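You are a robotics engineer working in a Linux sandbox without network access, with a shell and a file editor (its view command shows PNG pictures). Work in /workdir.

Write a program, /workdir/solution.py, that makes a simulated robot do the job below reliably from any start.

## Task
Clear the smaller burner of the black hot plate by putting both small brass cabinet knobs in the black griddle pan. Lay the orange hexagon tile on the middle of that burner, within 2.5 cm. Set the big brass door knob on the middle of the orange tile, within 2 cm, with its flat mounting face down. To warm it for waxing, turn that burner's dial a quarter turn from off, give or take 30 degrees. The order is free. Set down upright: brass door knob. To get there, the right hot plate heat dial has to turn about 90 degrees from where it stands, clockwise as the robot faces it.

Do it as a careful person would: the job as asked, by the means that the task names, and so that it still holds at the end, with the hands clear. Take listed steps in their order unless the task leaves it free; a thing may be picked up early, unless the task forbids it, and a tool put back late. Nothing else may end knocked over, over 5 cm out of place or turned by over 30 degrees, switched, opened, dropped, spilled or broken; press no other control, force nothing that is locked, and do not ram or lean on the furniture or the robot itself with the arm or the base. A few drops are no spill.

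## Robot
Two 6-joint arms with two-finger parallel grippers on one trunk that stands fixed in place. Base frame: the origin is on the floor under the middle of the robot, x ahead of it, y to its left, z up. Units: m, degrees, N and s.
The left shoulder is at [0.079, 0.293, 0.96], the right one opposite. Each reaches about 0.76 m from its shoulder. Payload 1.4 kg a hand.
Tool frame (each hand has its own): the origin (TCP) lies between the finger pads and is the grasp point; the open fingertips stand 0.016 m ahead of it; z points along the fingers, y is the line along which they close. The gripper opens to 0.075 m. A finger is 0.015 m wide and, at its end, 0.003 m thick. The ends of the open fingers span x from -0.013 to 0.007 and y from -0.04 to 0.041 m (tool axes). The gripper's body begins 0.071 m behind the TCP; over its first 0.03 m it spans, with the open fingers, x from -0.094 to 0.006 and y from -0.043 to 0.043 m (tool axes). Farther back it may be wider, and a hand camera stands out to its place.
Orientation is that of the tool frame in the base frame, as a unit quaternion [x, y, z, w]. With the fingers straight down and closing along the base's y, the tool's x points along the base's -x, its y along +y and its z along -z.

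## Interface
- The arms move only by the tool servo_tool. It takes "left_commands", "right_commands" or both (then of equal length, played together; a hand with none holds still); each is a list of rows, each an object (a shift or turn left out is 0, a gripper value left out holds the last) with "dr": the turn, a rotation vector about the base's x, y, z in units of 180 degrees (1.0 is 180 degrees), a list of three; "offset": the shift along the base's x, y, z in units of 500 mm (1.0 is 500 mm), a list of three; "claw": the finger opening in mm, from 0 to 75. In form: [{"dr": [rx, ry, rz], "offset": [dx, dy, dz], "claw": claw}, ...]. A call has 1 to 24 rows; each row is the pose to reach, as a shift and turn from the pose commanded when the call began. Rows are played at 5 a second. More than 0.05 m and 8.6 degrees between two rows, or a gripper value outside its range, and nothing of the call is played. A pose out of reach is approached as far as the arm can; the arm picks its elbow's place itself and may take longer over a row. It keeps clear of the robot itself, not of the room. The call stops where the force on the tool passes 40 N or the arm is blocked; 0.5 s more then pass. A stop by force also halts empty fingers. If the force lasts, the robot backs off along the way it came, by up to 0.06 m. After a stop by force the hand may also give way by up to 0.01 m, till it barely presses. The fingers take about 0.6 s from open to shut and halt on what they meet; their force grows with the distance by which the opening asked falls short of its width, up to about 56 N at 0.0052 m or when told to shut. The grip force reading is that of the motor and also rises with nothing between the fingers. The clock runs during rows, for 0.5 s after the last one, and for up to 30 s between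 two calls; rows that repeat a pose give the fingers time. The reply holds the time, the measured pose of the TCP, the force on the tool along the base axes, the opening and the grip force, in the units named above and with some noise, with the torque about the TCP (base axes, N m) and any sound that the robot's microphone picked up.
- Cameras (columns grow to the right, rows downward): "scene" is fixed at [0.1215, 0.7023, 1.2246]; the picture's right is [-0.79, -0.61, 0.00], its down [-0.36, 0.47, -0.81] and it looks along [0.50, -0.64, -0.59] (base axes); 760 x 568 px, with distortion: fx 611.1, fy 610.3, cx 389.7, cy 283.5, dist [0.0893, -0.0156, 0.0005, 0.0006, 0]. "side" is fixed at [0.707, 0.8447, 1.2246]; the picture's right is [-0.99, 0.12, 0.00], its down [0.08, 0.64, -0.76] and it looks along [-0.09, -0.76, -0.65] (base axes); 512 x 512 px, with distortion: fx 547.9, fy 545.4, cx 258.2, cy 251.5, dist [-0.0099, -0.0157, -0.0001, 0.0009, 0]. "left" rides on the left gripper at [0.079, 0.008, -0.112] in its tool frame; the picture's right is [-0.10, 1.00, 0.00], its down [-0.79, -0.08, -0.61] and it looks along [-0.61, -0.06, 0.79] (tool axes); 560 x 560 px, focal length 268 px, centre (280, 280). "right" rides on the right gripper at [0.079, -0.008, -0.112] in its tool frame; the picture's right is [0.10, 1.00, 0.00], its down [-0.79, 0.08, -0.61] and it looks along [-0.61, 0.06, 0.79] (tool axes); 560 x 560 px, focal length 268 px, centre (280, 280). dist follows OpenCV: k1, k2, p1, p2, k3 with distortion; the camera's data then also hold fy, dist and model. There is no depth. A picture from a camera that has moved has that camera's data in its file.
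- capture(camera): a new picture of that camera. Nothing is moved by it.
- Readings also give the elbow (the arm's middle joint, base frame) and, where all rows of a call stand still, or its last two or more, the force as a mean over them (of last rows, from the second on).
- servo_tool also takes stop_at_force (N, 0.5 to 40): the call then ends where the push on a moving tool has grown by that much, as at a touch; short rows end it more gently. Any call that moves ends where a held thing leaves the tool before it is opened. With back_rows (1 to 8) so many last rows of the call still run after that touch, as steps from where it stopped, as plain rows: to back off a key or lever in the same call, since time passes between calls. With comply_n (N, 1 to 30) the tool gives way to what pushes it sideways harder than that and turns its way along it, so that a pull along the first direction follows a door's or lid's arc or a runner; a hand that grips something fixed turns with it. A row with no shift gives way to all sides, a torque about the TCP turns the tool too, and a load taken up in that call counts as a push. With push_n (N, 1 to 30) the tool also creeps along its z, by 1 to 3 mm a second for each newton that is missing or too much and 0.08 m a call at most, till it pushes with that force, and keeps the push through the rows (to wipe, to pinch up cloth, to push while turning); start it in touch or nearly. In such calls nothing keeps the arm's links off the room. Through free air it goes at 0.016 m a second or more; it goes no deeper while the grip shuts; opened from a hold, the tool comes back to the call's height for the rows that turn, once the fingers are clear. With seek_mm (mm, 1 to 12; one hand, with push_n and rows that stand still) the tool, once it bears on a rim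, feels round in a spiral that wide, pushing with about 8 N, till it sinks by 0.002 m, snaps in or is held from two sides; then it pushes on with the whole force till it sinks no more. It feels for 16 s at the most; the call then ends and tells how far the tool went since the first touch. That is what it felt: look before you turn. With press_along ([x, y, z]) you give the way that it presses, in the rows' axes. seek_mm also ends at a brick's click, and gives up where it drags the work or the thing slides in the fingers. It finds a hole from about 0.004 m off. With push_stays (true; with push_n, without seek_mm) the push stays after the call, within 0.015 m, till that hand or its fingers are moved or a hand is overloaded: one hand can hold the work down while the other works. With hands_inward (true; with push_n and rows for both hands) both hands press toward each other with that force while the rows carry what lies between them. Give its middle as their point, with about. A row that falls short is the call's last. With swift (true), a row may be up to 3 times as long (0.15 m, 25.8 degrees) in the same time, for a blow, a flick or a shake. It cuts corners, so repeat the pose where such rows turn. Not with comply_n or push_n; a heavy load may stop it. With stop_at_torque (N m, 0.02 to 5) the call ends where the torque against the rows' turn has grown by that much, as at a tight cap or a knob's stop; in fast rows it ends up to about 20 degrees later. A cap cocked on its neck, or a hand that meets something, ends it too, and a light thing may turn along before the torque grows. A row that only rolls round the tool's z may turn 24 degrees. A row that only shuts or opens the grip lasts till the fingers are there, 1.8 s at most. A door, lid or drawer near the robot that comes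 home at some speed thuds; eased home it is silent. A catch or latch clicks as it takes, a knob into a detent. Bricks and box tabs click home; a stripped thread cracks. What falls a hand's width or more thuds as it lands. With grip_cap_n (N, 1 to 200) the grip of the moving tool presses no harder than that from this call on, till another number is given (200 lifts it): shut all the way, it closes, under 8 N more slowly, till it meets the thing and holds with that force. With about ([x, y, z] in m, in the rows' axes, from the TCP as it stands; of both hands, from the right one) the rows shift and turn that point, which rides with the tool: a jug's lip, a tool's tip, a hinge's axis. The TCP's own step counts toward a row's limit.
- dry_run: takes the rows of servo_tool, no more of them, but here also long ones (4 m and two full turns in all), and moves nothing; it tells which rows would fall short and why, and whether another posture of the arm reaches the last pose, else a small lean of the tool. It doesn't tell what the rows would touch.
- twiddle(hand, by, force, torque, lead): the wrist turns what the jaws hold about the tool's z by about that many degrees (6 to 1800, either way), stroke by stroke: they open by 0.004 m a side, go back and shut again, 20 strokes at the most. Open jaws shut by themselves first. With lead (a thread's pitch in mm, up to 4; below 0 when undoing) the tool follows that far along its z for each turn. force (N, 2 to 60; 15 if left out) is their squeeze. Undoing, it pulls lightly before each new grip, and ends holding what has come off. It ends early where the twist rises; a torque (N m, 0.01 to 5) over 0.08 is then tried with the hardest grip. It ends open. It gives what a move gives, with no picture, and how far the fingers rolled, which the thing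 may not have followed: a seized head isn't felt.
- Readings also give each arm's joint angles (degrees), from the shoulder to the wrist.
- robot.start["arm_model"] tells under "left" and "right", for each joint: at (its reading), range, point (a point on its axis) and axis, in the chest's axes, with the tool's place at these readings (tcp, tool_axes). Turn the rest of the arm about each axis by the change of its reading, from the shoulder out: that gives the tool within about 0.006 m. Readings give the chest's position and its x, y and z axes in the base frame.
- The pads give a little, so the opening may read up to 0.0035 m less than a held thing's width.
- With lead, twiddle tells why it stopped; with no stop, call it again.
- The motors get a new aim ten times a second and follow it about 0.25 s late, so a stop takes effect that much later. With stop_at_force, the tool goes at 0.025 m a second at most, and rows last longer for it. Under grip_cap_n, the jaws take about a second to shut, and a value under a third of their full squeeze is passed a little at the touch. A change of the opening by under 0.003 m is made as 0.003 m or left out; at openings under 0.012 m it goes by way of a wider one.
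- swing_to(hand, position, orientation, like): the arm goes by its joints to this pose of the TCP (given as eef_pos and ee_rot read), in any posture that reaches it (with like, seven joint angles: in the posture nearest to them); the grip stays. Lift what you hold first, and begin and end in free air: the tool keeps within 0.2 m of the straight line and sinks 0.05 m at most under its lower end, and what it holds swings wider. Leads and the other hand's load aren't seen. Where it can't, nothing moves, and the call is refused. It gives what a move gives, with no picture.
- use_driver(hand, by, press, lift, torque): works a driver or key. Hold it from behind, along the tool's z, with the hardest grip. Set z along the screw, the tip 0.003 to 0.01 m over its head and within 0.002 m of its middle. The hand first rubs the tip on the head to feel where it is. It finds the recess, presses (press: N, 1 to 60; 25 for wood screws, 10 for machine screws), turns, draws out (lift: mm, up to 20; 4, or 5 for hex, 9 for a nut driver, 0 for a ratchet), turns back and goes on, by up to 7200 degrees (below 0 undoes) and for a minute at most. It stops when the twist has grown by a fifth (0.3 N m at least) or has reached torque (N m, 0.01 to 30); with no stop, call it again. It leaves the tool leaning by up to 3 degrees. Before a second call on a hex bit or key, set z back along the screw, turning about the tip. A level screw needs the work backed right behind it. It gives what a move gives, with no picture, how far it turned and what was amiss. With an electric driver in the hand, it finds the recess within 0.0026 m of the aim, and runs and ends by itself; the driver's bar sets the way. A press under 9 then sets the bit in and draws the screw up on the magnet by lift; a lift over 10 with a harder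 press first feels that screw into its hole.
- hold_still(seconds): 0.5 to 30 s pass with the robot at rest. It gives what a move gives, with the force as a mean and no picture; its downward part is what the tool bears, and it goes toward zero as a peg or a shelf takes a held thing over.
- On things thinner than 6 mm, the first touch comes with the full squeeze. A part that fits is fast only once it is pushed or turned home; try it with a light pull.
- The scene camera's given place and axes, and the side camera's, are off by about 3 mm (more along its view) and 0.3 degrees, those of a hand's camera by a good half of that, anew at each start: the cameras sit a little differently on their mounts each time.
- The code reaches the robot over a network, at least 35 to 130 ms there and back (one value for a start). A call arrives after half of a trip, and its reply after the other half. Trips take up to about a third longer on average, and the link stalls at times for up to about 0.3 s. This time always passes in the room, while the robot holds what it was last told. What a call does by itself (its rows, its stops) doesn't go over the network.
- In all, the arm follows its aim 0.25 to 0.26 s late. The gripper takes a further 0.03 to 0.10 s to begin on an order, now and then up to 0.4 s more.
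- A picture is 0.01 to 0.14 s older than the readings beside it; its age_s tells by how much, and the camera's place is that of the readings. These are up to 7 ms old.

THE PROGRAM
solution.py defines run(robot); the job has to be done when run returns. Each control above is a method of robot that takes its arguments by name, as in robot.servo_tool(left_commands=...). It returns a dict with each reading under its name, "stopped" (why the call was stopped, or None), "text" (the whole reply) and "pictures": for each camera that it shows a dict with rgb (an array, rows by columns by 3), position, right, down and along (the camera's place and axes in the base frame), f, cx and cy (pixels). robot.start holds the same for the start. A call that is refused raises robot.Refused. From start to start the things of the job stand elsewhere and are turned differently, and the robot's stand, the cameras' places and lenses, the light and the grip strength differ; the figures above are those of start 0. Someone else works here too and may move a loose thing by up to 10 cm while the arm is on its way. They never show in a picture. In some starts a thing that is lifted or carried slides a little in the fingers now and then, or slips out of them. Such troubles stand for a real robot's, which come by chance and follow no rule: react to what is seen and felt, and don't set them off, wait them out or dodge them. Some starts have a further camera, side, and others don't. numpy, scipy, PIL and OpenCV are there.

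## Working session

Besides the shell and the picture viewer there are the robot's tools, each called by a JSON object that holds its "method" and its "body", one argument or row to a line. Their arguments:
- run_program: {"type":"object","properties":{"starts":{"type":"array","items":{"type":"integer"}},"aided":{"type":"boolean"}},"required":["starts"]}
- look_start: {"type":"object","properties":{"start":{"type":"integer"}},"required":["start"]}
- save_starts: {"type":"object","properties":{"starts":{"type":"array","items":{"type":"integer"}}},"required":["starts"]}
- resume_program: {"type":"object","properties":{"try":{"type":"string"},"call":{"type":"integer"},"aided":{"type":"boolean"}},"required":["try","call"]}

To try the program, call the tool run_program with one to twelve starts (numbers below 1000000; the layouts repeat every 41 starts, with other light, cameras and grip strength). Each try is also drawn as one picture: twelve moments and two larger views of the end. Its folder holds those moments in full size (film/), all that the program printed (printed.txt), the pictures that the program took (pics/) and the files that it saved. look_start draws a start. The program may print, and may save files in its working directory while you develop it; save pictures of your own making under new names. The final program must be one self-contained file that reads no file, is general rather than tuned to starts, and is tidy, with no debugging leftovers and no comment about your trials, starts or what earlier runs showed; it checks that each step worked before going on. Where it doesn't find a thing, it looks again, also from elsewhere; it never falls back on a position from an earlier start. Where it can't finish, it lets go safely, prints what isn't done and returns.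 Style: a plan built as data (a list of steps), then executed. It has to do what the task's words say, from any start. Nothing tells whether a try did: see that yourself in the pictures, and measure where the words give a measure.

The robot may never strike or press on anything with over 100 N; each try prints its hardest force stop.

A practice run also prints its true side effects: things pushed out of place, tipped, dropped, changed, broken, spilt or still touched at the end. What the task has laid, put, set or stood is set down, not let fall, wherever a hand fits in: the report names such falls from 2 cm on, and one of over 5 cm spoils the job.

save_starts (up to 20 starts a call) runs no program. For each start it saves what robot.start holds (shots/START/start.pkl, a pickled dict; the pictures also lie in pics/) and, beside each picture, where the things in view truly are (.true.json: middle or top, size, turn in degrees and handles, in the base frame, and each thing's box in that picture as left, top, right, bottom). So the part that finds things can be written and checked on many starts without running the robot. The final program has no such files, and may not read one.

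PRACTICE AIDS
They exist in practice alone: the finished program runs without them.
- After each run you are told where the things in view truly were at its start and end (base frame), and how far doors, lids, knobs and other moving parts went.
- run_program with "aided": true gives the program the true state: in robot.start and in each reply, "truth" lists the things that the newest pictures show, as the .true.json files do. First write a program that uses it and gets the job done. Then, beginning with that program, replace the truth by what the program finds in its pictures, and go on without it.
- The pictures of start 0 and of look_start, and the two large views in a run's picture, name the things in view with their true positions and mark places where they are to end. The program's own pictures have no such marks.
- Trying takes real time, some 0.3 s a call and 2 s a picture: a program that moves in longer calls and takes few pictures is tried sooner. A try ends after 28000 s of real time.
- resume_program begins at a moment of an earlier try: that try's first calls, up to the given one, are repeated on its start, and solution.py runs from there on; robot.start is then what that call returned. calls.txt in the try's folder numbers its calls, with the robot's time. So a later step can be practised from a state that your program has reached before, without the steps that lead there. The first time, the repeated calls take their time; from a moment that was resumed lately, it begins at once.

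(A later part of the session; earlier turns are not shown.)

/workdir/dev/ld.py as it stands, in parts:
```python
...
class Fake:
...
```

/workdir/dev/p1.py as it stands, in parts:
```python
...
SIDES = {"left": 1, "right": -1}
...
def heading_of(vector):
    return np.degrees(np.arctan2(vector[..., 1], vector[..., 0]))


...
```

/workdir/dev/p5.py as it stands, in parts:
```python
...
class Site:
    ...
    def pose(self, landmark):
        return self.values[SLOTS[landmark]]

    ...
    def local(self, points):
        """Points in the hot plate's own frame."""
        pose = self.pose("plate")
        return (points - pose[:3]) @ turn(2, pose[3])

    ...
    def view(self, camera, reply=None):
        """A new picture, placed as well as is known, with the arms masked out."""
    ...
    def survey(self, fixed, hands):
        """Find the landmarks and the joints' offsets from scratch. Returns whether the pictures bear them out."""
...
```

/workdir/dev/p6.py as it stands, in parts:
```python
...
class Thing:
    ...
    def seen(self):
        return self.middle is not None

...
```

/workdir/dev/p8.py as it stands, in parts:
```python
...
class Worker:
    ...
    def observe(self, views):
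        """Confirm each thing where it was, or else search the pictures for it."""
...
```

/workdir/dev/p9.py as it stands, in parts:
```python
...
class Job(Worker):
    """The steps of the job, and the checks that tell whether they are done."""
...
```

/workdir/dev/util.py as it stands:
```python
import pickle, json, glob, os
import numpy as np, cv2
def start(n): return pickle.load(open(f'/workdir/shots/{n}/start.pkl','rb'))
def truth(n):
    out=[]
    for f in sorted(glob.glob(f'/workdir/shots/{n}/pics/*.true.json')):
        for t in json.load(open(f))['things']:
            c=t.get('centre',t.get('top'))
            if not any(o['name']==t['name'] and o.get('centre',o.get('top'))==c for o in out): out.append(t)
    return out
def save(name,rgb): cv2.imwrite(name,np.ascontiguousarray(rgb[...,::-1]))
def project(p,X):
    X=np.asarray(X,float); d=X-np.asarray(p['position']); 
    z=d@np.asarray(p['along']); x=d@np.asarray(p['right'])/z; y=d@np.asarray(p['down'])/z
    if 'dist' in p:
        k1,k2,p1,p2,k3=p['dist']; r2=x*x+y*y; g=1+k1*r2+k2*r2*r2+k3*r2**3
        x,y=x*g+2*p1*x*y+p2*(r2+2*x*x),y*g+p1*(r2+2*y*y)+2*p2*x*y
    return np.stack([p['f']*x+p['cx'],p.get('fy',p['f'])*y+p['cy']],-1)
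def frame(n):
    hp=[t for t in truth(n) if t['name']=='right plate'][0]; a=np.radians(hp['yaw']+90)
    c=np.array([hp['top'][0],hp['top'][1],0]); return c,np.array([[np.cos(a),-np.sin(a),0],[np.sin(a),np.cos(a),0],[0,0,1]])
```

```bash
cd /workdir/dev && cat > t15.py <<'E'
from ld import *
for n in eval(sys.argv[1]):
    r=Fake(n,n%2==0); j=Job(r); S=j.site; c,R=frame(n); t0=time.time()
    F=[S.view(k) for k in S.fixed]; H=[S.view(k) for k in SIDES]; ok=S.survey(F,H); j.observe(H+F); T=truth(n)
    e=lambda t,nm:'LOST' if not t.seen() else round(min([np.linalg.norm(S.local(t.middle)-(x['centre']-c-.44*Z)@R) for x in T if nm in x['name']]+[.999])*1e3)
    print(n,ok,(S.values[:3]-c-.44*Z)*1e3,round(S.values[3]-heading_of(R[:,0]),1),'pan',S.local(S.pose('pan')[:3])[:2]*1e3-[-20,240],'corner',S.local(S.pose('counter')[:3])[:2]*1e3-[-239.6,-415],[e(t,nm) for t,nm in zip(j.things,('tile','door knob','cabinet','cabinet'))],j.box and round((j.box.heading-heading_of(R[:,0])+90)%180-90),flush=True)
E
export OMP_NUM_THREADS=1; python t15.py "range(0,30)" > o1.txt & python t15.py "range(30,60)" > o2.txt; wait; cat o1.txt o2.txt
```

```text
0 True [ 2.2 -2.2 -0.1] 0.1 pan [0.4 0.2] corner [0.5 0.5] [1, 2, 1, 1] 0
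1 True [-0.4  2.   1.1] 0.1 pan [0.9 0.2] corner [-0.6 -0. ] [1, 3, 3, 2] 0
2 True [-3.2 -0.9 -1.3] -0.0 pan [ 0.2 -0.5] corner [0.8 1.8] [1, 0, 1, 1] 0
3 True [-2.8  1.6  1.5] -0.1 pan [ 0.3 -0.6] corner [0.1 1. ] [1, 1, 2, 2] -2
4 True [-3.9  7.7 -5.4] -0.1 pan [ 0.4 -1.2] corner [0.9 2.5] [1, 3, 2, 2] 0
5 True [-1.4 -0.4  3.4] -0.1 pan [ 0.  -0.5] corner [ 0.1 -0.2] [1, 2, 2, 1] -1
6 True [ 0.4 -1.2  1.5] -0.0 pan [ 0.1 -0.2] corner [0.2 1. ] [1, 1, 1, 1] 0
7 True [-5.7 -3.3  2.6] 0.9 pan [ 3.3 -1.1] corner [-3.3 -4.9] [2, 2, 2, 2] -1
8 True [-10.9  -2.1 -10. ] 0.2 pan [1.5 0.6] corner [-1.6 -2.5] [1, 2, 2, 3] 0
9 True [-3.3  1.6  3. ] -0.1 pan [ 0.4 -0.4] corner [0.1 0.5] [1, 1, 1, 1] -1
10 True [-1.5 -3.8 -3.3] -0.1 pan [0.5 0. ] corner [-0.7 -3. ] [1, 1, 2, 1] 0
11 True [0.6 0.9 1.4] 0.1 pan [ 0.4 -0.5] corner [ 0.5 -0.5] [1, 1, 2, 2] 0
12 True [ 2.8 -2.9  1.7] 0.0 pan [ 0.2 -0.3] corner [-0.2 -1.5] [1, 1, 1, 2] -1
13 True [ 4.  -3.  -1.8] 0.2 pan [0.7 0.2] corner [0.1 0.2] [1, 1, 1, 2] -1
14 True [0.1 1.3 0.6] -0.1 pan [ 0. -1.] corner [0.6 1.3] [1, 1, 1, 1] 0
15 True [-2.6 -0.8  0.7] 0.0 pan [ 0.1 -1. ] corner [-0.6 -0.8] [1, 0, 1, 1] 0
16 True [2.5 0.2 1.7] -0.1 pan [ 0.3 -0.5] corner [0.7 0.9] [1, 2, 1, 1] -1
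17 True [5.4 0.7 1. ] -0.4 pan [ 0.3 -0.2] corner [ 1.4 -0.7] [1, 3, 2, 1] -1
18 True [-2.9 -1.5 -2.3] -0.2 pan [ 0.5 -0.9] corner [ 0.6 -0.8] [1, 2, 1, 1] -1
19 True [ 2.4 -6.7 -5.9] 0.1 pan [0.1 0.5] corner [-0.8 -3.9] [1, 1, 1, 1] 1
20 True [-3.6 -2.6 -1.4] -0.1 pan [ 0.1 -0. ] corner [-0.1  0.8] [1, 1, 1, 1] -1
21 True [-7.3 -0.1  1.1] -0.4 pan [0.1 0.5] corner [1.3 0. ] [1, 1, 2, 2] -1
22 True [ 0.3 -1.8 -5.4] 0.3 pan [1.3 0.2] corner [-0.5 -1.5] [1, 2, 3, 4] -1
23 True [ 5.7 -4.2 -1.1] 0.4 pan [ 0.1 -0.5] corner [0.6 0. ] [1, 2, 1, 1] -1
24 True [-7.6 -1.7 -4.2] -0.2 pan [-0.3 -0.3] corner [ 0.4 -0.4] [1, 1, 2, 1] -1
25 True [-0.5 -1.8  2.5] -0.1 pan [-0.3 -0.4] corner [0.6 1.1] [1, 3, 2, 2] -1
26 True [0.8 2.1 2.2] -0.1 pan [ 0.  -0.6] corner [0.7 1.9] [1, 0, 1, 1] -1
27 True [-2.3 -6.7 -1.4] -0.1 pan [ 0.2 -0.3] corner [0.7 0.3] [2, 2, 1, 1] 0
28 True [ 2.8 -1.2  2.7] -0.0 pan [-0.1 -0.1] corner [-0.4 -1.7] [1, 1, 2, 2] -1
29 True [-0.1  0.2  2.4] -0.0 pan [ 0.1 -0.8] corner [ 1.1 -1.6] [2, 2, 2, 2] 0
30 True [ 0.2 -1.9  0.2] 0.1 pan [0.2 0.1] corner [0.5 0.7] [1, 2, 1, 1] 0
31 True [-1.  -1.1  2.2] -0.1 pan [ 0.1 -0.7] corner [0.7 0.1] [2, 1, 2, 1] 0
32 True [-6.   2.7 -1.2] -0.0 pan [ 0.1 -0.5] corner [0.2 1.1] [1, 1, 1, 1] 1
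33 True [-2.3  0.9 -3.1] -0.0 pan [ 0.2 -1. ] corner [ 0.8 -7.5] [3, 3, 5, 4] -2
34 True [ 1.7 -2.1  1.4] -0.0 pan [ 0.3 -0.1] corner [ 0.9 -0.7] [1, 1, 1, 1] -1
35 True [1.9 0.2 1.1] 0.2 pan [1.  0.1] corner [0.6 1.1] [1, 2, 2, 2] 0
36 True [ 1.7 -2.2  1. ] 0.0 pan [0.5 0.4] corner [0.4 0.1] [1, 1, 2, 1] 0
37 True [ 8.7 -0.5  2.1] -0.1 pan [ 0.1 -1.2] corner [1.4 1.8] [1, 1, 1, 1] 0
38 True [4.1 0.2 1.9] 0.1 pan [ 0.2 -0.2] corner [0.4 0.2] [2, 2, 2, 1] 0
39 True [-3.5  1.5 -1.4] -0.1 pan [ 1.  -0.9] corner [0. 1.] [1, 1, 3, 1] -1
40 True [3.  0.5 1.1] 0.1 pan [-0.  -0.6] corner [0.3 0.3] [1, 1, 1, 1] 0
41 True [2.8 1.2 1.9] 0.4 pan [ 0.  -1.2] corner [0.6 1.8] [1, 0, 1, 1] -1
42 True [-0.7 -1.6 -1.5] 0.1 pan [ 0.4 -0.4] corner [0.4 1.2] [1, 1, 1, 1] 0
43 True [-0.4  4.9  2.3] 0.1 pan [-0.1 -0.5] corner [0.1 0.6] [1, 2, 1, 1] 0
44 True [-4.7 -1.5 -1.4] -0.1 pan [0.5 0.5] corner [0.1 1. ] [1, 1, 2, 2] -2
45 True [-1.6  3.   2.9] 0.0 pan [ 0.2 -0.5] corner [0.1 1.2] [1, 3, 1, 1] -1
46 True [-3.3 -0.9  0. ] 0.0 pan [ 0.4 -0.4] corner [0.2 1.2] [1, 2, 1, 1] 0
47 True [-6.6 -9.1 -9.9] -0.1 pan [1.9 0.4] corner [-3.  -4.4] [2, 3, 3, 2] 1
48 True [-6.  -0.1 -3.2] -0.1 pan [1.3 0.1] corner [-0.1 -0.6] [1, 2, 2, 1] -2
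49 True [-8.3 -3.3 -0.5] -0.3 pan [ 0.3 -0.9] corner [ 0.2 -1.7] [1, 2, 2, 1] 0
50 True [-0.2 -3.7 -1.1] -0.0 pan [0.1 0. ] corner [-0.2 -0.8] [1, 1, 1, 2] 0
51 True [-0.9  2.9 -0.2] -0.1 pan [ 0.4 -0.8] corner [0.6 1.1] [1, 2, 1, 1] 0
52 True [-0.6 -0.4  0.2] -0.0 pan [0.4 0. ] corner [0.8 0.2] [2, 1, 1, 2] -1
53 True [ 1.  -2.3 -1. ] 0.1 pan [0.7 0.2] corner [ 0.3 -0.2] [1, 3, 3, 1] -1
54 True [ 1.4 -0.9 -0.3] -0.2 pan [ 1.1 -0.7] corner [0.5 0.7] [1, 1, 2, 2] -1
55 True [-4.6 -4.5 -2.7] 0.4 pan [ 0.5 -0. ] corner [-1.1 -0.6] [1, 1, 1, 1] 0
56 True [-4.6 -0.6 -2.5] 0.0 pan [ 1.1 -0.3] corner [-0.2  1.2] [1, 1, 1, 2] 0
57 True [ 1.4 -5.5 -1.5] -0.1 pan [-0.1  0.5] corner [-0.2 -1.7] [1, 1, 1, 2] -1
58 True [ 6.8 -2.4  1.1] -0.1 pan [ 0.1 -0.5] corner [0.8 2.4] [1, 1, 1, 1] 0
59 True [-1.  -2.1 -0.8] 0.1 pan [ 1.9 -0.6] corner [-2.2  1.5] [3, 2, 2, 1] 0
```

{"method": "run_program", "body": {
  "starts": [3,12,6],
  "aided": true
}}

```text
start 3: the program ran to its end; ended at 586 s after 296 calls; force stops 0; side effects: none; picture: runs/022_start3/film.png
truly, at the start (base frame, m): cabinet knob middle [0.59, 0.13, 0.527], turned 180.0 degrees; griddle pan middle [0.686, 0.317, 0.537], turned -30.0 degrees; cabinet knob middle [0.65, 0.15, 0.527], turned 180.0 degrees; hexagon floor tile middle [0.5, -0.12, 0.493], turned 180.0 degrees; right plate top [0.64, 0.115, 0.515], turned -90.0 degrees; brass door knob middle [0.599, -0.178, 0.472], turned -8.0 degrees; right hot plate heat dial middle [0.499, 0.115, 0.479], turned to 210.0 degrees (shut 210.0, open 0.0); soda cup middle [0.53, -0.375, 0.815], turned 180.0 degrees; left hot plate heat dial middle [0.499, 0.365, 0.479], turned to 210.0 degrees (shut 210.0, open 0.0); hot plate middle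 [0.635, 0.24, 0.477], turned -90.0 degrees; finish nail box middle [0.5, -0.12, 0.465], turned 180.0 degrees; takeout box middle [0.7, -0.41, 0.77], turned -90.0 degrees; microwave door middle [0.448, -0.514, 0.591], turned to 0.0 degrees (shut 0.0, open 100.0)
truly, at the end (base frame, m): cabinet knob middle [0.623, 0.319, 0.532], turned -159.0 degrees; griddle pan middle [0.686, 0.317, 0.537], turned -30.0 degrees; cabinet knob middle [0.589, 0.353, 0.532], turned -152.0 degrees; hexagon floor tile middle [0.625, 0.102, 0.518], turned -126.0 degrees; right plate top [0.64, 0.115, 0.515], turned -90.0 degrees; brass door knob middle [0.626, 0.102, 0.554], turned 38.0 degrees; right hot plate heat dial middle [0.498, 0.115, 0.479], turned to 119.0 degrees (shut 210.0, open 0.0); finish nail box middle [0.503, -0.12, 0.465], turned 180.0 degrees; hot plate middle [0.635, 0.24, 0.477], turned -90.0 degrees; left hot plate heat dial middle [0.499, 0.365, 0.479], turned to 210.0 degrees (shut 210.0, open 0.0)
truly, parts that move: right hot plate heat dial turns from 210 (shut) to 0 (open) degrees: 210 at the start, 119 to 210 on the way, 119 at the end; left hot plate heat dial turns from 210 (shut) to 0 (open) degrees: 210 at the start, 210 to 210 on the way, 210 at the end; microwave door turns from 0 (shut) to 100 (open) degrees: 0 at the start, 0 to 0 on the way, 0 at the end

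start 12: the program ran to its end; ended at 553 s after 276 calls; force stops 0; side effects: none; picture: runs/022_start12/film.png
truly, at the start (base frame, m): cabinet knob middle [0.54, 0.18, 0.527], turned -180.0 degrees; griddle pan middle [0.636, 0.367, 0.537], turned -30.0 degrees; cabinet knob middle [0.6, 0.2, 0.527], turned -180.0 degrees; hexagon floor tile middle [0.45, -0.07, 0.493], turned 180.0 degrees; right plate top [0.59, 0.165, 0.515], turned -90.0 degrees; brass door knob middle [0.565, -0.063, 0.472], turned 58.0 degrees; right hot plate heat dial middle [0.449, 0.165, 0.479], turned to 210.0 degrees (shut 210.0, open 0.0); soda cup middle [0.48, -0.325, 0.815], turned 180.0 degrees; finish nail box middle [0.45, -0.07, 0.465], turned 180.0 degrees; left hot plate heat dial middle [0.449, 0.415, 0.479], turned to 210.0 degrees (shut 210.0, open 0.0); hot plate middle [0.585, 0.29, 0.477], turned -90.0 degrees; takeout box middle [0.65, -0.36, 0.77], turned -90.0 degrees; microwave door middle [0.398, -0.464, 0.591], turned to 0.0 degrees (shut 0.0, open 100.0)
truly, at the end (base frame, m): cabinet knob middle [0.565, 0.368, 0.532], turned -156.0 degrees; griddle pan middle [0.635, 0.367, 0.537], turned -30.0 degrees; cabinet knob middle [0.603, 0.399, 0.532], turned -158.0 degrees; hexagon floor tile middle [0.595, 0.167, 0.518], turned -144.0 degrees; right plate top [0.589, 0.165, 0.515], turned -90.0 degrees; brass door knob middle [0.599, 0.165, 0.554], turned 99.0 degrees; right hot plate heat dial middle [0.448, 0.165, 0.479], turned to 116.0 degrees (shut 210.0, open 0.0); finish nail box middle [0.45, -0.07, 0.465], turned 180.0 degrees; hot plate middle [0.584, 0.29, 0.477], turned -90.0 degrees; left hot plate heat dial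 middle [0.448, 0.415, 0.479], turned to 210.0 degrees (shut 210.0, open 0.0)
truly, parts that move: right hot plate heat dial turns from 210 (shut) to 0 (open) degrees: 210 at the start, 116 to 210 on the way, 116 at the end; left hot plate heat dial turns from 210 (shut) to 0 (open) degrees: 210 at the start, 210 to 210 on the way, 210 at the end; microwave door turns from 0 (shut) to 100 (open) degrees: 0 at the start, 0 to 0 on the way, 0 at the end

start 6: the program ran to its end; ended at 588 s after 285 calls; force stops 0; side effects: none; picture: runs/022_start6/film.png
truly, at the start (base frame, m): cabinet knob middle [0.59, -0.07, 0.527], turned 180.0 degrees; griddle pan middle [0.686, 0.117, 0.537], turned -30.0 degrees; cabinet knob middle [0.65, -0.05, 0.527], turned 180.0 degrees; hexagon floor tile middle [0.5, -0.32, 0.493], turned 180.0 degrees; right plate top [0.64, -0.085, 0.515], turned -90.0 degrees; brass door knob middle [0.629, -0.282, 0.472], turned 36.0 degrees; right hot plate heat dial middle [0.499, -0.085, 0.479], turned to 210.0 degrees (shut 210.0, open 0.0); left hot plate heat dial middle [0.499, 0.165, 0.479], turned to 210.0 degrees (shut 210.0, open 0.0); soda cup middle [0.53, -0.575, 0.815], turned 180.0 degrees; hot plate middle [0.635, 0.04, 0.477], turned -90.0 degrees
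truly, at the end (base frame, m): cabinet knob middle [0.619, 0.118, 0.532], turned -164.0 degrees; griddle pan middle [0.686, 0.117, 0.537], turned -30.0 degrees; cabinet knob middle [0.566, 0.116, 0.532], turned -164.0 degrees; hexagon floor tile middle [0.647, -0.084, 0.518], turned -122.0 degrees; right plate top [0.64, -0.085, 0.515], turned -90.0 degrees; brass door knob middle [0.646, -0.083, 0.554], turned 55.0 degrees; right hot plate heat dial middle [0.498, -0.085, 0.479], turned to 126.8 degrees (shut 210.0, open 0.0); hot plate middle [0.635, 0.04, 0.477], turned -90.0 degrees; finish nail box middle [0.5, -0.32, 0.465], turned 180.0 degrees; left hot plate heat dial middle [0.499, 0.165, 0.479], turned to 210.0 degrees (shut 210.0, open 0.0)
truly, parts that move: right hot plate heat dial turns from 210 (shut) to 0 (open) degrees: 210 at the start, 126.8 to 210 on the way, 126.8 at the end; left hot plate heat dial turns from 210 (shut) to 0 (open) degrees: 210 at the start, 210 to 210 on the way, 210 at the end; microwave door turns from 0 (shut) to 100 (open) degrees: 0 at the start, 0 to 0 on the way, 0 at the end
```

```bash
cd /workdir; ls; ls dev; ls runs | tail -20; cat dev/mk.sh; wc -l dev/p?.py dev/wrap.py
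```

```text
dev
pics
runs
shots
solution.py
start0
an2.py
an3.py
an4.py
b1.py
b2.py
b3.py
b4.py
b5.py
b6.py
b7.py
ba.py
c1.png
c1.py
c2.png
c2.py
c3.png
c4.png
cal10.pkl
cal2.pkl
crops.py
d1.py
dim.pkl
e1.py
e2.py
e3.py
e4.py
e5.py
e6.py
e7.py
ed.py
ef.py
eh.py
kin0.py
ld.py
lib0.py
m0.png
m1.png
m10.pkl
m13.pkl
m2.png
mk.sh
mont.py
o1.txt
o2.txt
ov.py
p1.py
p2.py
p3.py
p4.py
p5.py
p6.py
p7.py
p8.py
p9.py
probe.pkl
probe2.pkl
reach.py
rp.py
sweep.py
t1.py
t10.py
t11.py
t12.py
t13.py
t14.py
t15.py
t2.py
t3.py
t4.py
t5.py
t6.py
t7.py
t8.py
t9.py
top.py
tw.py
util.py
vv.py
wrap.py
zoom.py
012_start10
013_start10
014_start10
015_start0
015_start10
016_start0
017_start0
017_start12
017_start28
017_start3
018_start28
019_start12
020_start12
020_start28
020_start3
021_start10
021_start13
022_start12
022_start3
022_start6
#!/bin/bash
cd /workdir/dev; cat p[1-9].py > ../solution.py; [ "$1" = clean ] || cat wrap.py >> ../solution.py; python -m pyflakes ../solution.py 2>/dev/null; python -c "import ast;ast.parse(open('/workdir/solution.py').read())"; wc -l ../solution.py
  109 dev/p1.py
  179 dev/p2.py
   74 dev/p3.py
  158 dev/p4.py
  193 dev/p5.py
  146 dev/p6.py
  278 dev/p7.py
  194 dev/p8.py
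  256 dev/p9.py
   77 dev/wrap.py
 1664 total
```

```bash
cd /workdir/dev; cat p9.py
```

```text
# ---------------------------------------------------------------- the job

OVERHANG = 0.03
QUARTER_TURN = 90


class Job(Worker):
    """The steps of the job, and the checks that tell whether they are done."""

    def __init__(self, robot):
        super().__init__(robot)
        self.nudges = 0
        self.dial = 0.0

    def in_pan(self, knob):
        return knob.seen() and flat_distance(knob.middle, self.site.pose("pan")[:3]) < PAN_FLOOR_RADIUS

    def knobs_in_pan(self):
        return sum(map(self.in_pan, self.knobs))

    def tile_on_burner(self):
        return self.tile.seen() and flat_distance(self.tile.middle, self.burner()) < BURNER_RADIUS

    def tile_overhangs(self):
        return self.tile_on_burner() or self.tile.seen() and self.ledge()[2] > OVERHANG - 0.008

    def tile_centred(self):
        leeway = 0.021 if self.nudges > 3 or self.door_knob_on_tile() else 0.012
        return self.tile.seen() and flat_distance(self.tile.middle, self.burner()) < leeway

    def door_knob_on_tile(self, leeway=TILE_CORNER):
        knob = self.door_knob
        return knob.seen() and self.tile.seen() and knob.axes[2, 2] > 0.9 and flat_distance(knob.middle, self.tile.middle) < leeway

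    def dial_turned(self):
        return abs(self.dial - QUARTER_TURN) < 15

    def ledge(self):
        """What the tile lies on, the way inward from its front edge and how far the tile stands out over that."""
        solids = [solid for solid in self.supports(self.tile) if len(solid.half) == 2]
        solid = min(solids, key=lambda solid: abs(solid.top - self.tile.base()[2]))
        ways = level(solid.heading + 90 * np.arange(4))
        front = (ways @ level(self.site.pose("counter")[3])).argmax()
        corners = self.tile.middle + tile_corners(self.tile.axes) - solid.centre
        return solid, ways[front], -solid.half[front % 2] - (corners @ ways[front]).min()

    def free_spots(self, thing):
        """Places for a thing's middle where it could stand for a while."""
        solids, obstacles = self.site.solids(), self.obstacles(thing)
        spots = self.site.point(grid(np.arange(-0.225, 0.06, 0.02), np.arange(-0.165, 0.14, 0.02), [0]))
        spots[:, 2] = support(obstacles, spots)
        even = (support(obstacles, spots[:, None] + circle(thing.radius + 0.003)) == spots[:, 2:]).all(1)
        spots = spots[even & np.isin(spots[:, 2], [solids[name].top for name in ("counter", "plate", "burner")])]
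        return spots[::len(spots) // 20 + 1] + thing.height / 2 * Z

    def carry(self, thing, grasp, goals):
        """Take a round thing and set it down at one of the goals, or where the other arm can take it on."""
        take, put, place = plan_carry(self.arms, grasp, thing.middle, goals, self.free_spots(thing), self.obstacles(thing))
        arm = take.arm
        self.travel(take)
        self.aim(thing, take)
        arm.glide(*take.pose(1))
        self.aim(thing, take)
        arm.glide(*take.pose(2), step=0.005)
        arm.settle(*take.pose(2))
        held = self.take(arm, thing, grasp.width, grasp.weight, thing.middle + take.shift, thing.axes)
        tool = put.axes[2]
        self.travel(Move(arm, [place + 0.025 * Z - tool @ held[0]], [tool], grasp.opening))
        held = self.check_hold(arm, thing, held, [self.look(arm)])
        lowest = (thing.pieces @ (tool @ held[1]).T)[..., 2].min()
        down = place - (thing.height / 2 + lowest) * Z - tool @ held[0]
        arm.glide(down + 0.005 * Z, tool, step=0.005)
        arm.settle(down + 0.005 * Z, tool)
        arm.glide(down - 0.002 * Z, step=0.0015, load=0, learn=False)
        arm.grip(grasp.opening)
        self.cargo, thing.middle, thing.axes = None, place, np.eye(3)
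        arm.glide(put.tcps[1] + down - put.tcps[2])
        arm.glide(put.tcps[0])

    def move_knob(self):
        waiting = [knob for knob in self.knobs if not self.in_pan(knob)]
        knob = min(needed(*waiting), key=lambda knob: self.site.local(knob.middle)[0])
        pan = self.site.pose("pan")[:3] + (PAN_FLOOR + knob.height / 2) * Z
        goals = [goal for goal in pan + np.r_[circle(0.035, count=8), circle(0.065, count=12)]
                 if all(flat_distance(goal, other.middle) > 0.05 for other in self.knobs if other.seen())]
        goals.sort(key=lambda goal: flat_distance(goal, knob.middle) + 2 * flat_distance(goal, pan))
        self.carry(knob, KNOB_GRASP, goals)

    def push(self, move, shift):
        """Slide the tile with a planned push."""
        arm = move.arm
        self.travel(move)
        self.aim(self.tile, move)
        arm.glide(*move.pose(1))
        arm.settle(*move.pose(1))
        arm.glide(*move.pose(2), step=0.004, learn=False)
        self.box_under_tile = False
        arm.glide(*move.pose(3), step=0.003, learn=False)
        self.tile.middle = self.tile.middle + shift
        arm.glide(*move.pose(4), step=0.005, learn=False)
        arm.glide(*move.pose(5))

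    def draw_tile(self):
        """The tile is too wide for the fingers, so draw it over the edge of what it lies on."""
        tile, = needed(self.tile)
        solid, inward, overhang = self.ledge()
        distance = min(OVERHANG - overhang, 0.06)
        straddle = solid is self.box and abs(np.cross(inward, tile.middle - solid.centre)[2]) < 0.003
        opening, depths = (0.07, [0.014, 0.01, 0.007, 0.005]) if straddle else (0.045, [0.0055])
        move = plan_push(self.arms, tile, -inward, distance, [heading_of(inward)], opening, depths, self.obstacles(tile))
        self.push(move, -distance * inward)

    def lay_tile(self):
        """Pinch the tile by its faces where it overhangs, and lay it on the burner."""
        tile, = needed(self.tile)
        scoop = plan_scoop(self.arms, tile, *self.ledge()[1:], self.obstacles(tile))
        arm = scoop.arm
        self.travel(scoop)
        self.aim(tile, scoop)
        arm.glide(*scoop.pose(1))
        arm.settle(*scoop.pose(1))
        arm.glide(*scoop.pose(2), step=0.004)
        arm.settle(*scoop.pose(2), limit=0.01, tries=2)
        arm.glide(*scoop.pose(3), step=0.002, learn=False)
        middle, axes = tilted(tile, scoop.axes[3])
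        held = self.take(arm, tile, (0.0035, 0.01), TILE_WEIGHT, middle + scoop.shift, axes)
        self.travel(plan_lay(arm, *held, self.burner(), self.obstacles()))
        held = self.check_hold(arm, tile, held, [self.look(arm)] + self.fixed_views())
        lay = plan_lay(arm, *held, self.burner(), self.obstacles())
        self.travel(lay)
        arm.settle(*lay.pose(0))
        arm.glide(*lay.pose(1), step=0.004, learn=False)
        arm.glide(*lay.pose(2), step=0.004, claw=lay.opening, load=0, learn=False)
        self.cargo = None
        arm.glide(*lay.pose(3), step=0.004, learn=False)
        arm.glide(*lay.pose(4))

    def centre_tile(self):
        """Nudge the tile toward the burner's middle with the shut fingers."""
        tile, = needed(self.tile)
        if self.door_knob_on_tile():
            return self.carry(self.door_knob, DOOR_KNOB_GRASP, self.free_spots(self.door_knob))
        self.nudges += 1
        miss = flat_distance(self.burner(), tile.middle)
        way, distance = level(heading_of(self.burner() - tile.middle)), min(miss - 0.003, 0.035)
        move = plan_push(self.arms, tile, way, distance, np.arange(-90, 91, 10), 0, [0.0055], self.obstacles(tile))
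        self.push(move, distance * way)

    def stand_door_knob(self):
        knob, tile = needed(self.door_knob, self.tile)
        self.carry(knob, DOOR_KNOB_GRASP, [tile.middle + (tile.height + knob.height) / 2 * Z])

    def dial_pose(self):
        return self.site.point(DIAL_FOOT), self.site.pose("plate")[3]

    def look_at_dial(self, arm):
        """Read the dial's angle with a hand's camera; an unclear picture leaves the reckoned angle."""
        view = self.look(arm)
        angle, clearness = read_dial(view, *self.dial_pose())
        if clearness > 0.45:
            self.dial += (angle - self.dial + 110) % 180 - 110

    def turn_dial(self):
        """Turn the dial by what it lacks, or by half of that where the wrist can't do more."""
        (foot, heading), reckoned = self.dial_pose(), self.dial
        move, stroke = plan_turn(self.arms, foot, heading, QUARTER_TURN - self.dial, self.obstacles())
        arm = move.arm
        self.travel(move)
        self.look(arm)
        arm.glide(*move.pose(1))
        self.look_at_dial(arm)
        if abs(self.dial - reckoned) > 12:
            raise Trouble("the dial does not stand as reckoned")
        move.shift = self.dial_pose()[0] - foot
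        arm.settle(*move.pose(1))
        arm.glide(*move.pose(2), step=0.004, learn=False)
        arm.grip(0, force=30)
        if not 0.004 < arm.opening() < DIAL_WIDTH + 0.006:
            raise Trouble("the fingers did not get hold of the dial")
        arm.follow(arm.solve(*move.pose(np.s_[3:-1])), learn=False)
        self.dial += stroke
        arm.grip(move.opening)
        arm.glide(*move.pose(-1), step=0.005, learn=False)
        self.look_at_dial(arm)
        arm.glide(arm.goal()[0] + 0.04 * Z)


def needed(*things):
    """Those of the things whose place is known; a step can't go on without them."""
    for thing in things:
        if not thing.seen():
            raise Trouble(f"the {thing.name} is nowhere to be seen")
    return things


@dataclass(frozen=True)
class Step:
    aim: str
    done: callable
    action: callable
    tries: int


PLAN = [
    Step("one cabinet knob in the pan", lambda job: job.knobs_in_pan() > 0, Job.move_knob, 6),
    Step("both cabinet knobs in the pan", lambda job: job.knobs_in_pan() > 1, Job.move_knob, 6),
    Step("the tile drawn over an edge", Job.tile_overhangs, Job.draw_tile, 8),
    Step("the tile on the burner", Job.tile_on_burner, Job.lay_tile, 5),
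    Step("the tile on the burner's middle", Job.tile_centred, Job.centre_tile, 7),
    Step("the door knob upright on the tile's middle", lambda job: job.door_knob_on_tile(0.013), Job.stand_door_knob, 7),
    Step("the dial a quarter turn from off", Job.dial_turned, Job.turn_dial, 6),
]


def attempt(action, job, *details):
    """Run an action; if it goes wrong, say so and leave the hand empty and clear."""
    try:
        action(job, *details)
        return True
    except Trouble as trouble:
        print(f"Trouble: {trouble}")
    try:
        job.let_go()
    except Trouble as trouble:
        print(f"Trouble while letting go: {trouble}")
    return False


def finish(job):
    if job.working:
        job.park(job.working)
    job.observe(job.fixed_views())


def run(robot):
    """Work on the first step of the plan that is not done, look at the result, and so on till all are done."""
    job = Job(robot)
    tries_left = {step: step.tries for step in PLAN}
    if any(attempt(Job.survey, job) for _ in range(2)):
        went_well = True
        while True:
            attempt(Job.look_around, job, not went_well)
            if all(step.done(job) for step in PLAN):
                attempt(finish, job)
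            step = next((step for step in PLAN if not step.done(job)), None)
            if step is None or not tries_left[step]:
                break
            tries_left[step] -= 1
            print(f"Next: {step.aim}")
            went_well = attempt(step.action, job)
    if job.working:
        attempt(finish, job)
    undone = [step.aim for step in PLAN if not step.done(job)]
    print("Not done: " + "; ".join(undone) if undone else "The job is done.")
```

```bash
cd /workdir/dev; cat p8.py
```

```text
# ---------------------------------------------------------------- keeping track and getting about

SURE = 0.5
WATCHED = {"left": [-0.06, 0.08, 0.06], "right": [-0.08, -0.12, 0.04]}


class Worker:
    """The two arms and what they know: they look, keep track of the things and get from place to place."""

    def __init__(self, robot):
        self.robot = robot
        self.arms = [Arm(robot, side) for side in SIDES]
        self.site = Site(robot, {arm.side: arm for arm in self.arms})
        self.things = make_things()
        self.tile, self.door_knob, *self.knobs = self.things
        self.box = None
        self.box_under_tile = True
        self.working = None
        self.cargo = None

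    def burner(self):
        return self.site.point(BURNER_TOP * Z)

    def obstacles(self, *ignored):
        loose = [thing.solid() for thing in self.things if thing.seen() and thing not in ignored]
        return [*self.site.solids().values(), *loose, *filter(None, [self.box])]

    def supports(self, thing):
        """What a thing may rest on."""
        solids = self.site.solids()
        tile = self.tile.solid() if self.tile.seen() and thing is not self.tile else None
        return [solids[name] for name in ("counter", "plate", "ring", "burner", "pan")] + list(filter(None, [self.box, tile]))

    def look(self, arm, afresh=False):
        """A picture from a hand's camera, which also corrects that arm's joint offsets."""
        view = self.site.view(arm.side)
        self.site.update(view, afresh)
        return view

    def fixed_views(self):
        return [self.site.view(camera) for camera in self.site.fixed]

    def survey(self):
        """Find the work place in the first pictures, then more exactly from a good lookout for each hand."""
        site, start = self.site, self.robot.start
        fixed, hands = [site.view(camera, start) for camera in site.fixed], [site.view(side, start) for side in SIDES]
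        if not site.survey(fixed, hands):
            for arm in self.arms:
                arm.swing(PARKED)
            fixed, hands = self.fixed_views(), [site.view(side) for side in SIDES]
            site.survey(fixed, hands)
        self.working = self.arms[0]
        for arm in self.arms[::-1]:
            try:
                self.travel(plan_lookout(arm, site.point(WATCHED[arm.side]), self.obstacles()))
            except Trouble:
                self.park(arm)
            hands.insert(0, site.view(arm.side))
        if not site.survey(fixed, hands):
            raise Trouble("the hot plate was not found")
        self.observe(hands[:2] + fixed)

    def confirm(self, thing, views):
        """Check a thing where it was last seen and follow it if it shows close by. A hidden one is taken to be there."""
        supports, screens = self.supports(thing), self.obstacles(thing)
        middle = np.r_[thing.middle[:2], support(supports, thing.middle) + thing.rise(thing.axes)]
        views = [view for view in views if in_sight(middle[None], view.eye, screens)[0]
                 and thing.overlap(view, middle, thing.axes)[2] > 0.3 * thing.area(view, middle)]
        if views:
            pose, _ = thing.fit_resting(views, middle, thing.axes)
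            if thing.share(views, *pose) < SURE or support(supports, pose[0]) != support(supports, middle):
                return False
            self.note(thing, pose, views)
        return True

    def note(self, thing, pose, views):
        """Take a thing's pose as seen. The box goes with the tile as long as that lies on its middle."""
        shift = pose[0] - thing.middle if thing.seen() else None
        thing.middle, thing.axes = pose
        if thing is self.tile and self.box_under_tile:
            if self.box and shift is not None:
                self.box.centre = self.box.centre + shift
            elif abs(thing.base()[2] - self.site.pose("plate")[2] - BOX_HEIGHT) < 0.004:
                self.box = find_box(thing, views)

    def observe(self, views):
        """Confirm each thing where it was, or else search the pictures for it."""
        for thing in self.things:
            if thing.seen() and self.confirm(thing, views):
                thing.erase(views)
            else:
                thing.middle = None
        for thing in self.things:
            if not thing.seen():
                heights = [self.site.pose("plate")[2] + BOX_HEIGHT] if thing is self.tile else []
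                pose, share = find(thing, views, self.supports(thing), heights)
                if share > SURE:
                    self.note(thing, pose, views)
                    thing.erase(views)

    def look_around(self, afresh):
        """Look at all things, after a mishap afresh from a good lookout. While one is missing, look from elsewhere."""
        arm = self.working
        if arm:
            if afresh:
                self.travel(plan_lookout(arm, self.site.point(WATCHED[arm.side]), self.obstacles()))
            self.observe([self.look(arm, afresh)] + self.fixed_views())
        lookouts = [(arm, point, aside) for aside in (0, 45, -45) for arm in self.arms
                    for point in ([-0.05, 0.1, 0.06], [-0.05, -0.2, 0.0])]
        for arm, point, aside in lookouts:
            if all(thing.seen() for thing in self.things):
                return
            try:
                self.travel(plan_lookout(arm, self.site.point(point), self.obstacles(), aside))
            except Trouble:
                continue
            self.observe([self.look(arm)] + self.fixed_views())

    def travel(self, move):
        """Go to the first pose of a move, with the other arm out of the way."""
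        arm = move.arm
        if self.working not in (None, arm):
            self.park(self.working)
        self.working = arm
        balls = np.r_[hand_balls(arm.opening()), hand_balls(move.opening) if self.cargo is None else self.cargo]
        route = plan_route(arm, arm.solve(*move.pose(0)), balls, self.obstacles())
        arm.swing(*route, claw=move.opening if self.cargo is None else None)

    def park(self, arm):
        watched = self.site.point(grid([-0.16, -0.08, 0.0], [-0.28, -0.2, -0.1, 0.0, 0.1, 0.24], [0.06]))
        eyes = [self.robot.start["pictures"][camera]["position"] for camera in self.site.fixed]
        self.travel(plan_park(arm, watched, eyes, self.obstacles()))
        self.working = None

    def aim(self, thing, move):
        """Check with the hand's camera that a thing is still there, and shift the move by what the hand is off."""
        view = self.look(move.arm)
        for other in self.things:
            if other.seen() and other.colour == thing.colour and other.radius > thing.radius:
                other.erase([view])
        across = np.linalg.svd([thing.middle - view.eye])[2][1:]
        (middle, axes), _ = thing.fit([view], lambda values: (thing.middle + values @ across, thing.axes), [0.001, 0.001])
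        resting, _ = thing.fit_resting([view], thing.middle, thing.axes)
        if (thing.share([view], middle, axes) < SURE or np.linalg.norm(middle - thing.middle) > 0.01
                or flat_distance(resting[0], thing.middle) > 0.025):
            raise Trouble(f"the {thing.name} is no longer where it was")
        move.shift = middle - thing.middle

    def take(self, arm, thing, width, weight, middle, axes):
        """Shut the fingers on a thing that is in this pose and lift it. Returns its pose in the tool's axes."""
        arm.grip(0)
        if not width[0] < arm.opening() < width[1]:
            raise Trouble(f"the fingers did not get hold of the {thing.name}")
        tcp, tool = arm.pose()
        held = (middle - tcp) @ tool * [1, 0, 1], tool.T @ axes
        corners = held[0] + thing.pieces.reshape(-1, 3) @ held[1].T
        self.cargo, thing.middle = np.c_[corners, np.full(len(corners), 0.003)], None
        arm.glide(arm.goal()[0] + 0.025 * Z, step=0.004, load=weight)
        return held

    def check_hold(self, arm, thing, held, views):
        """Make sure that a thing is still held, and see how it now sits in the fingers."""
        if arm.opening() < 0.003:
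            raise Trouble(f"the {thing.name} has slipped out of the fingers")
        tcp, tool = arm.pose()

        def pose_of(values):
            swung = tool @ turn(1, values[2])
            return tcp + tool @ [values[0], 0, values[1]] + swung @ held[0], swung @ held[1]

        (middle, axes), _ = thing.fit(views, pose_of, [0.001, 0.001, 2.0])
        if thing.share(views, middle, axes) < SURE:
            return held
        return (middle - tcp) @ tool, tool.T @ axes

    def let_go(self):
        """Set down whatever the working hand holds, open it and draw it back."""
        arm, cargo, self.cargo = self.working, self.cargo, None
        if arm is None:
            return
        tcp, axes = arm.pose()
        if arm.opening() > 0.003:
            if cargo is not None:
                points = tcp + cargo[:, :3] @ axes.T
                gap = (points[:, 2] - support(self.obstacles(), points)).min()
                arm.glide(tcp - np.clip(gap, 0, 0.2) * Z, step=0.004, load=0, learn=False)
            arm.grip(min(arm.opening() + 0.02, 0.075))
        arm.load = 0
        tcp, axes = arm.goal()
        if cargo is not None or clearance(arm.side, arm.joints(), hand_balls(arm.opening()), self.obstacles()) < 0.03:
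            arm.glide(tcp - 0.04 * axes[:, 2] + 0.005 * Z, learn=False)
            arm.glide(arm.goal()[0] + 0.06 * Z)
```

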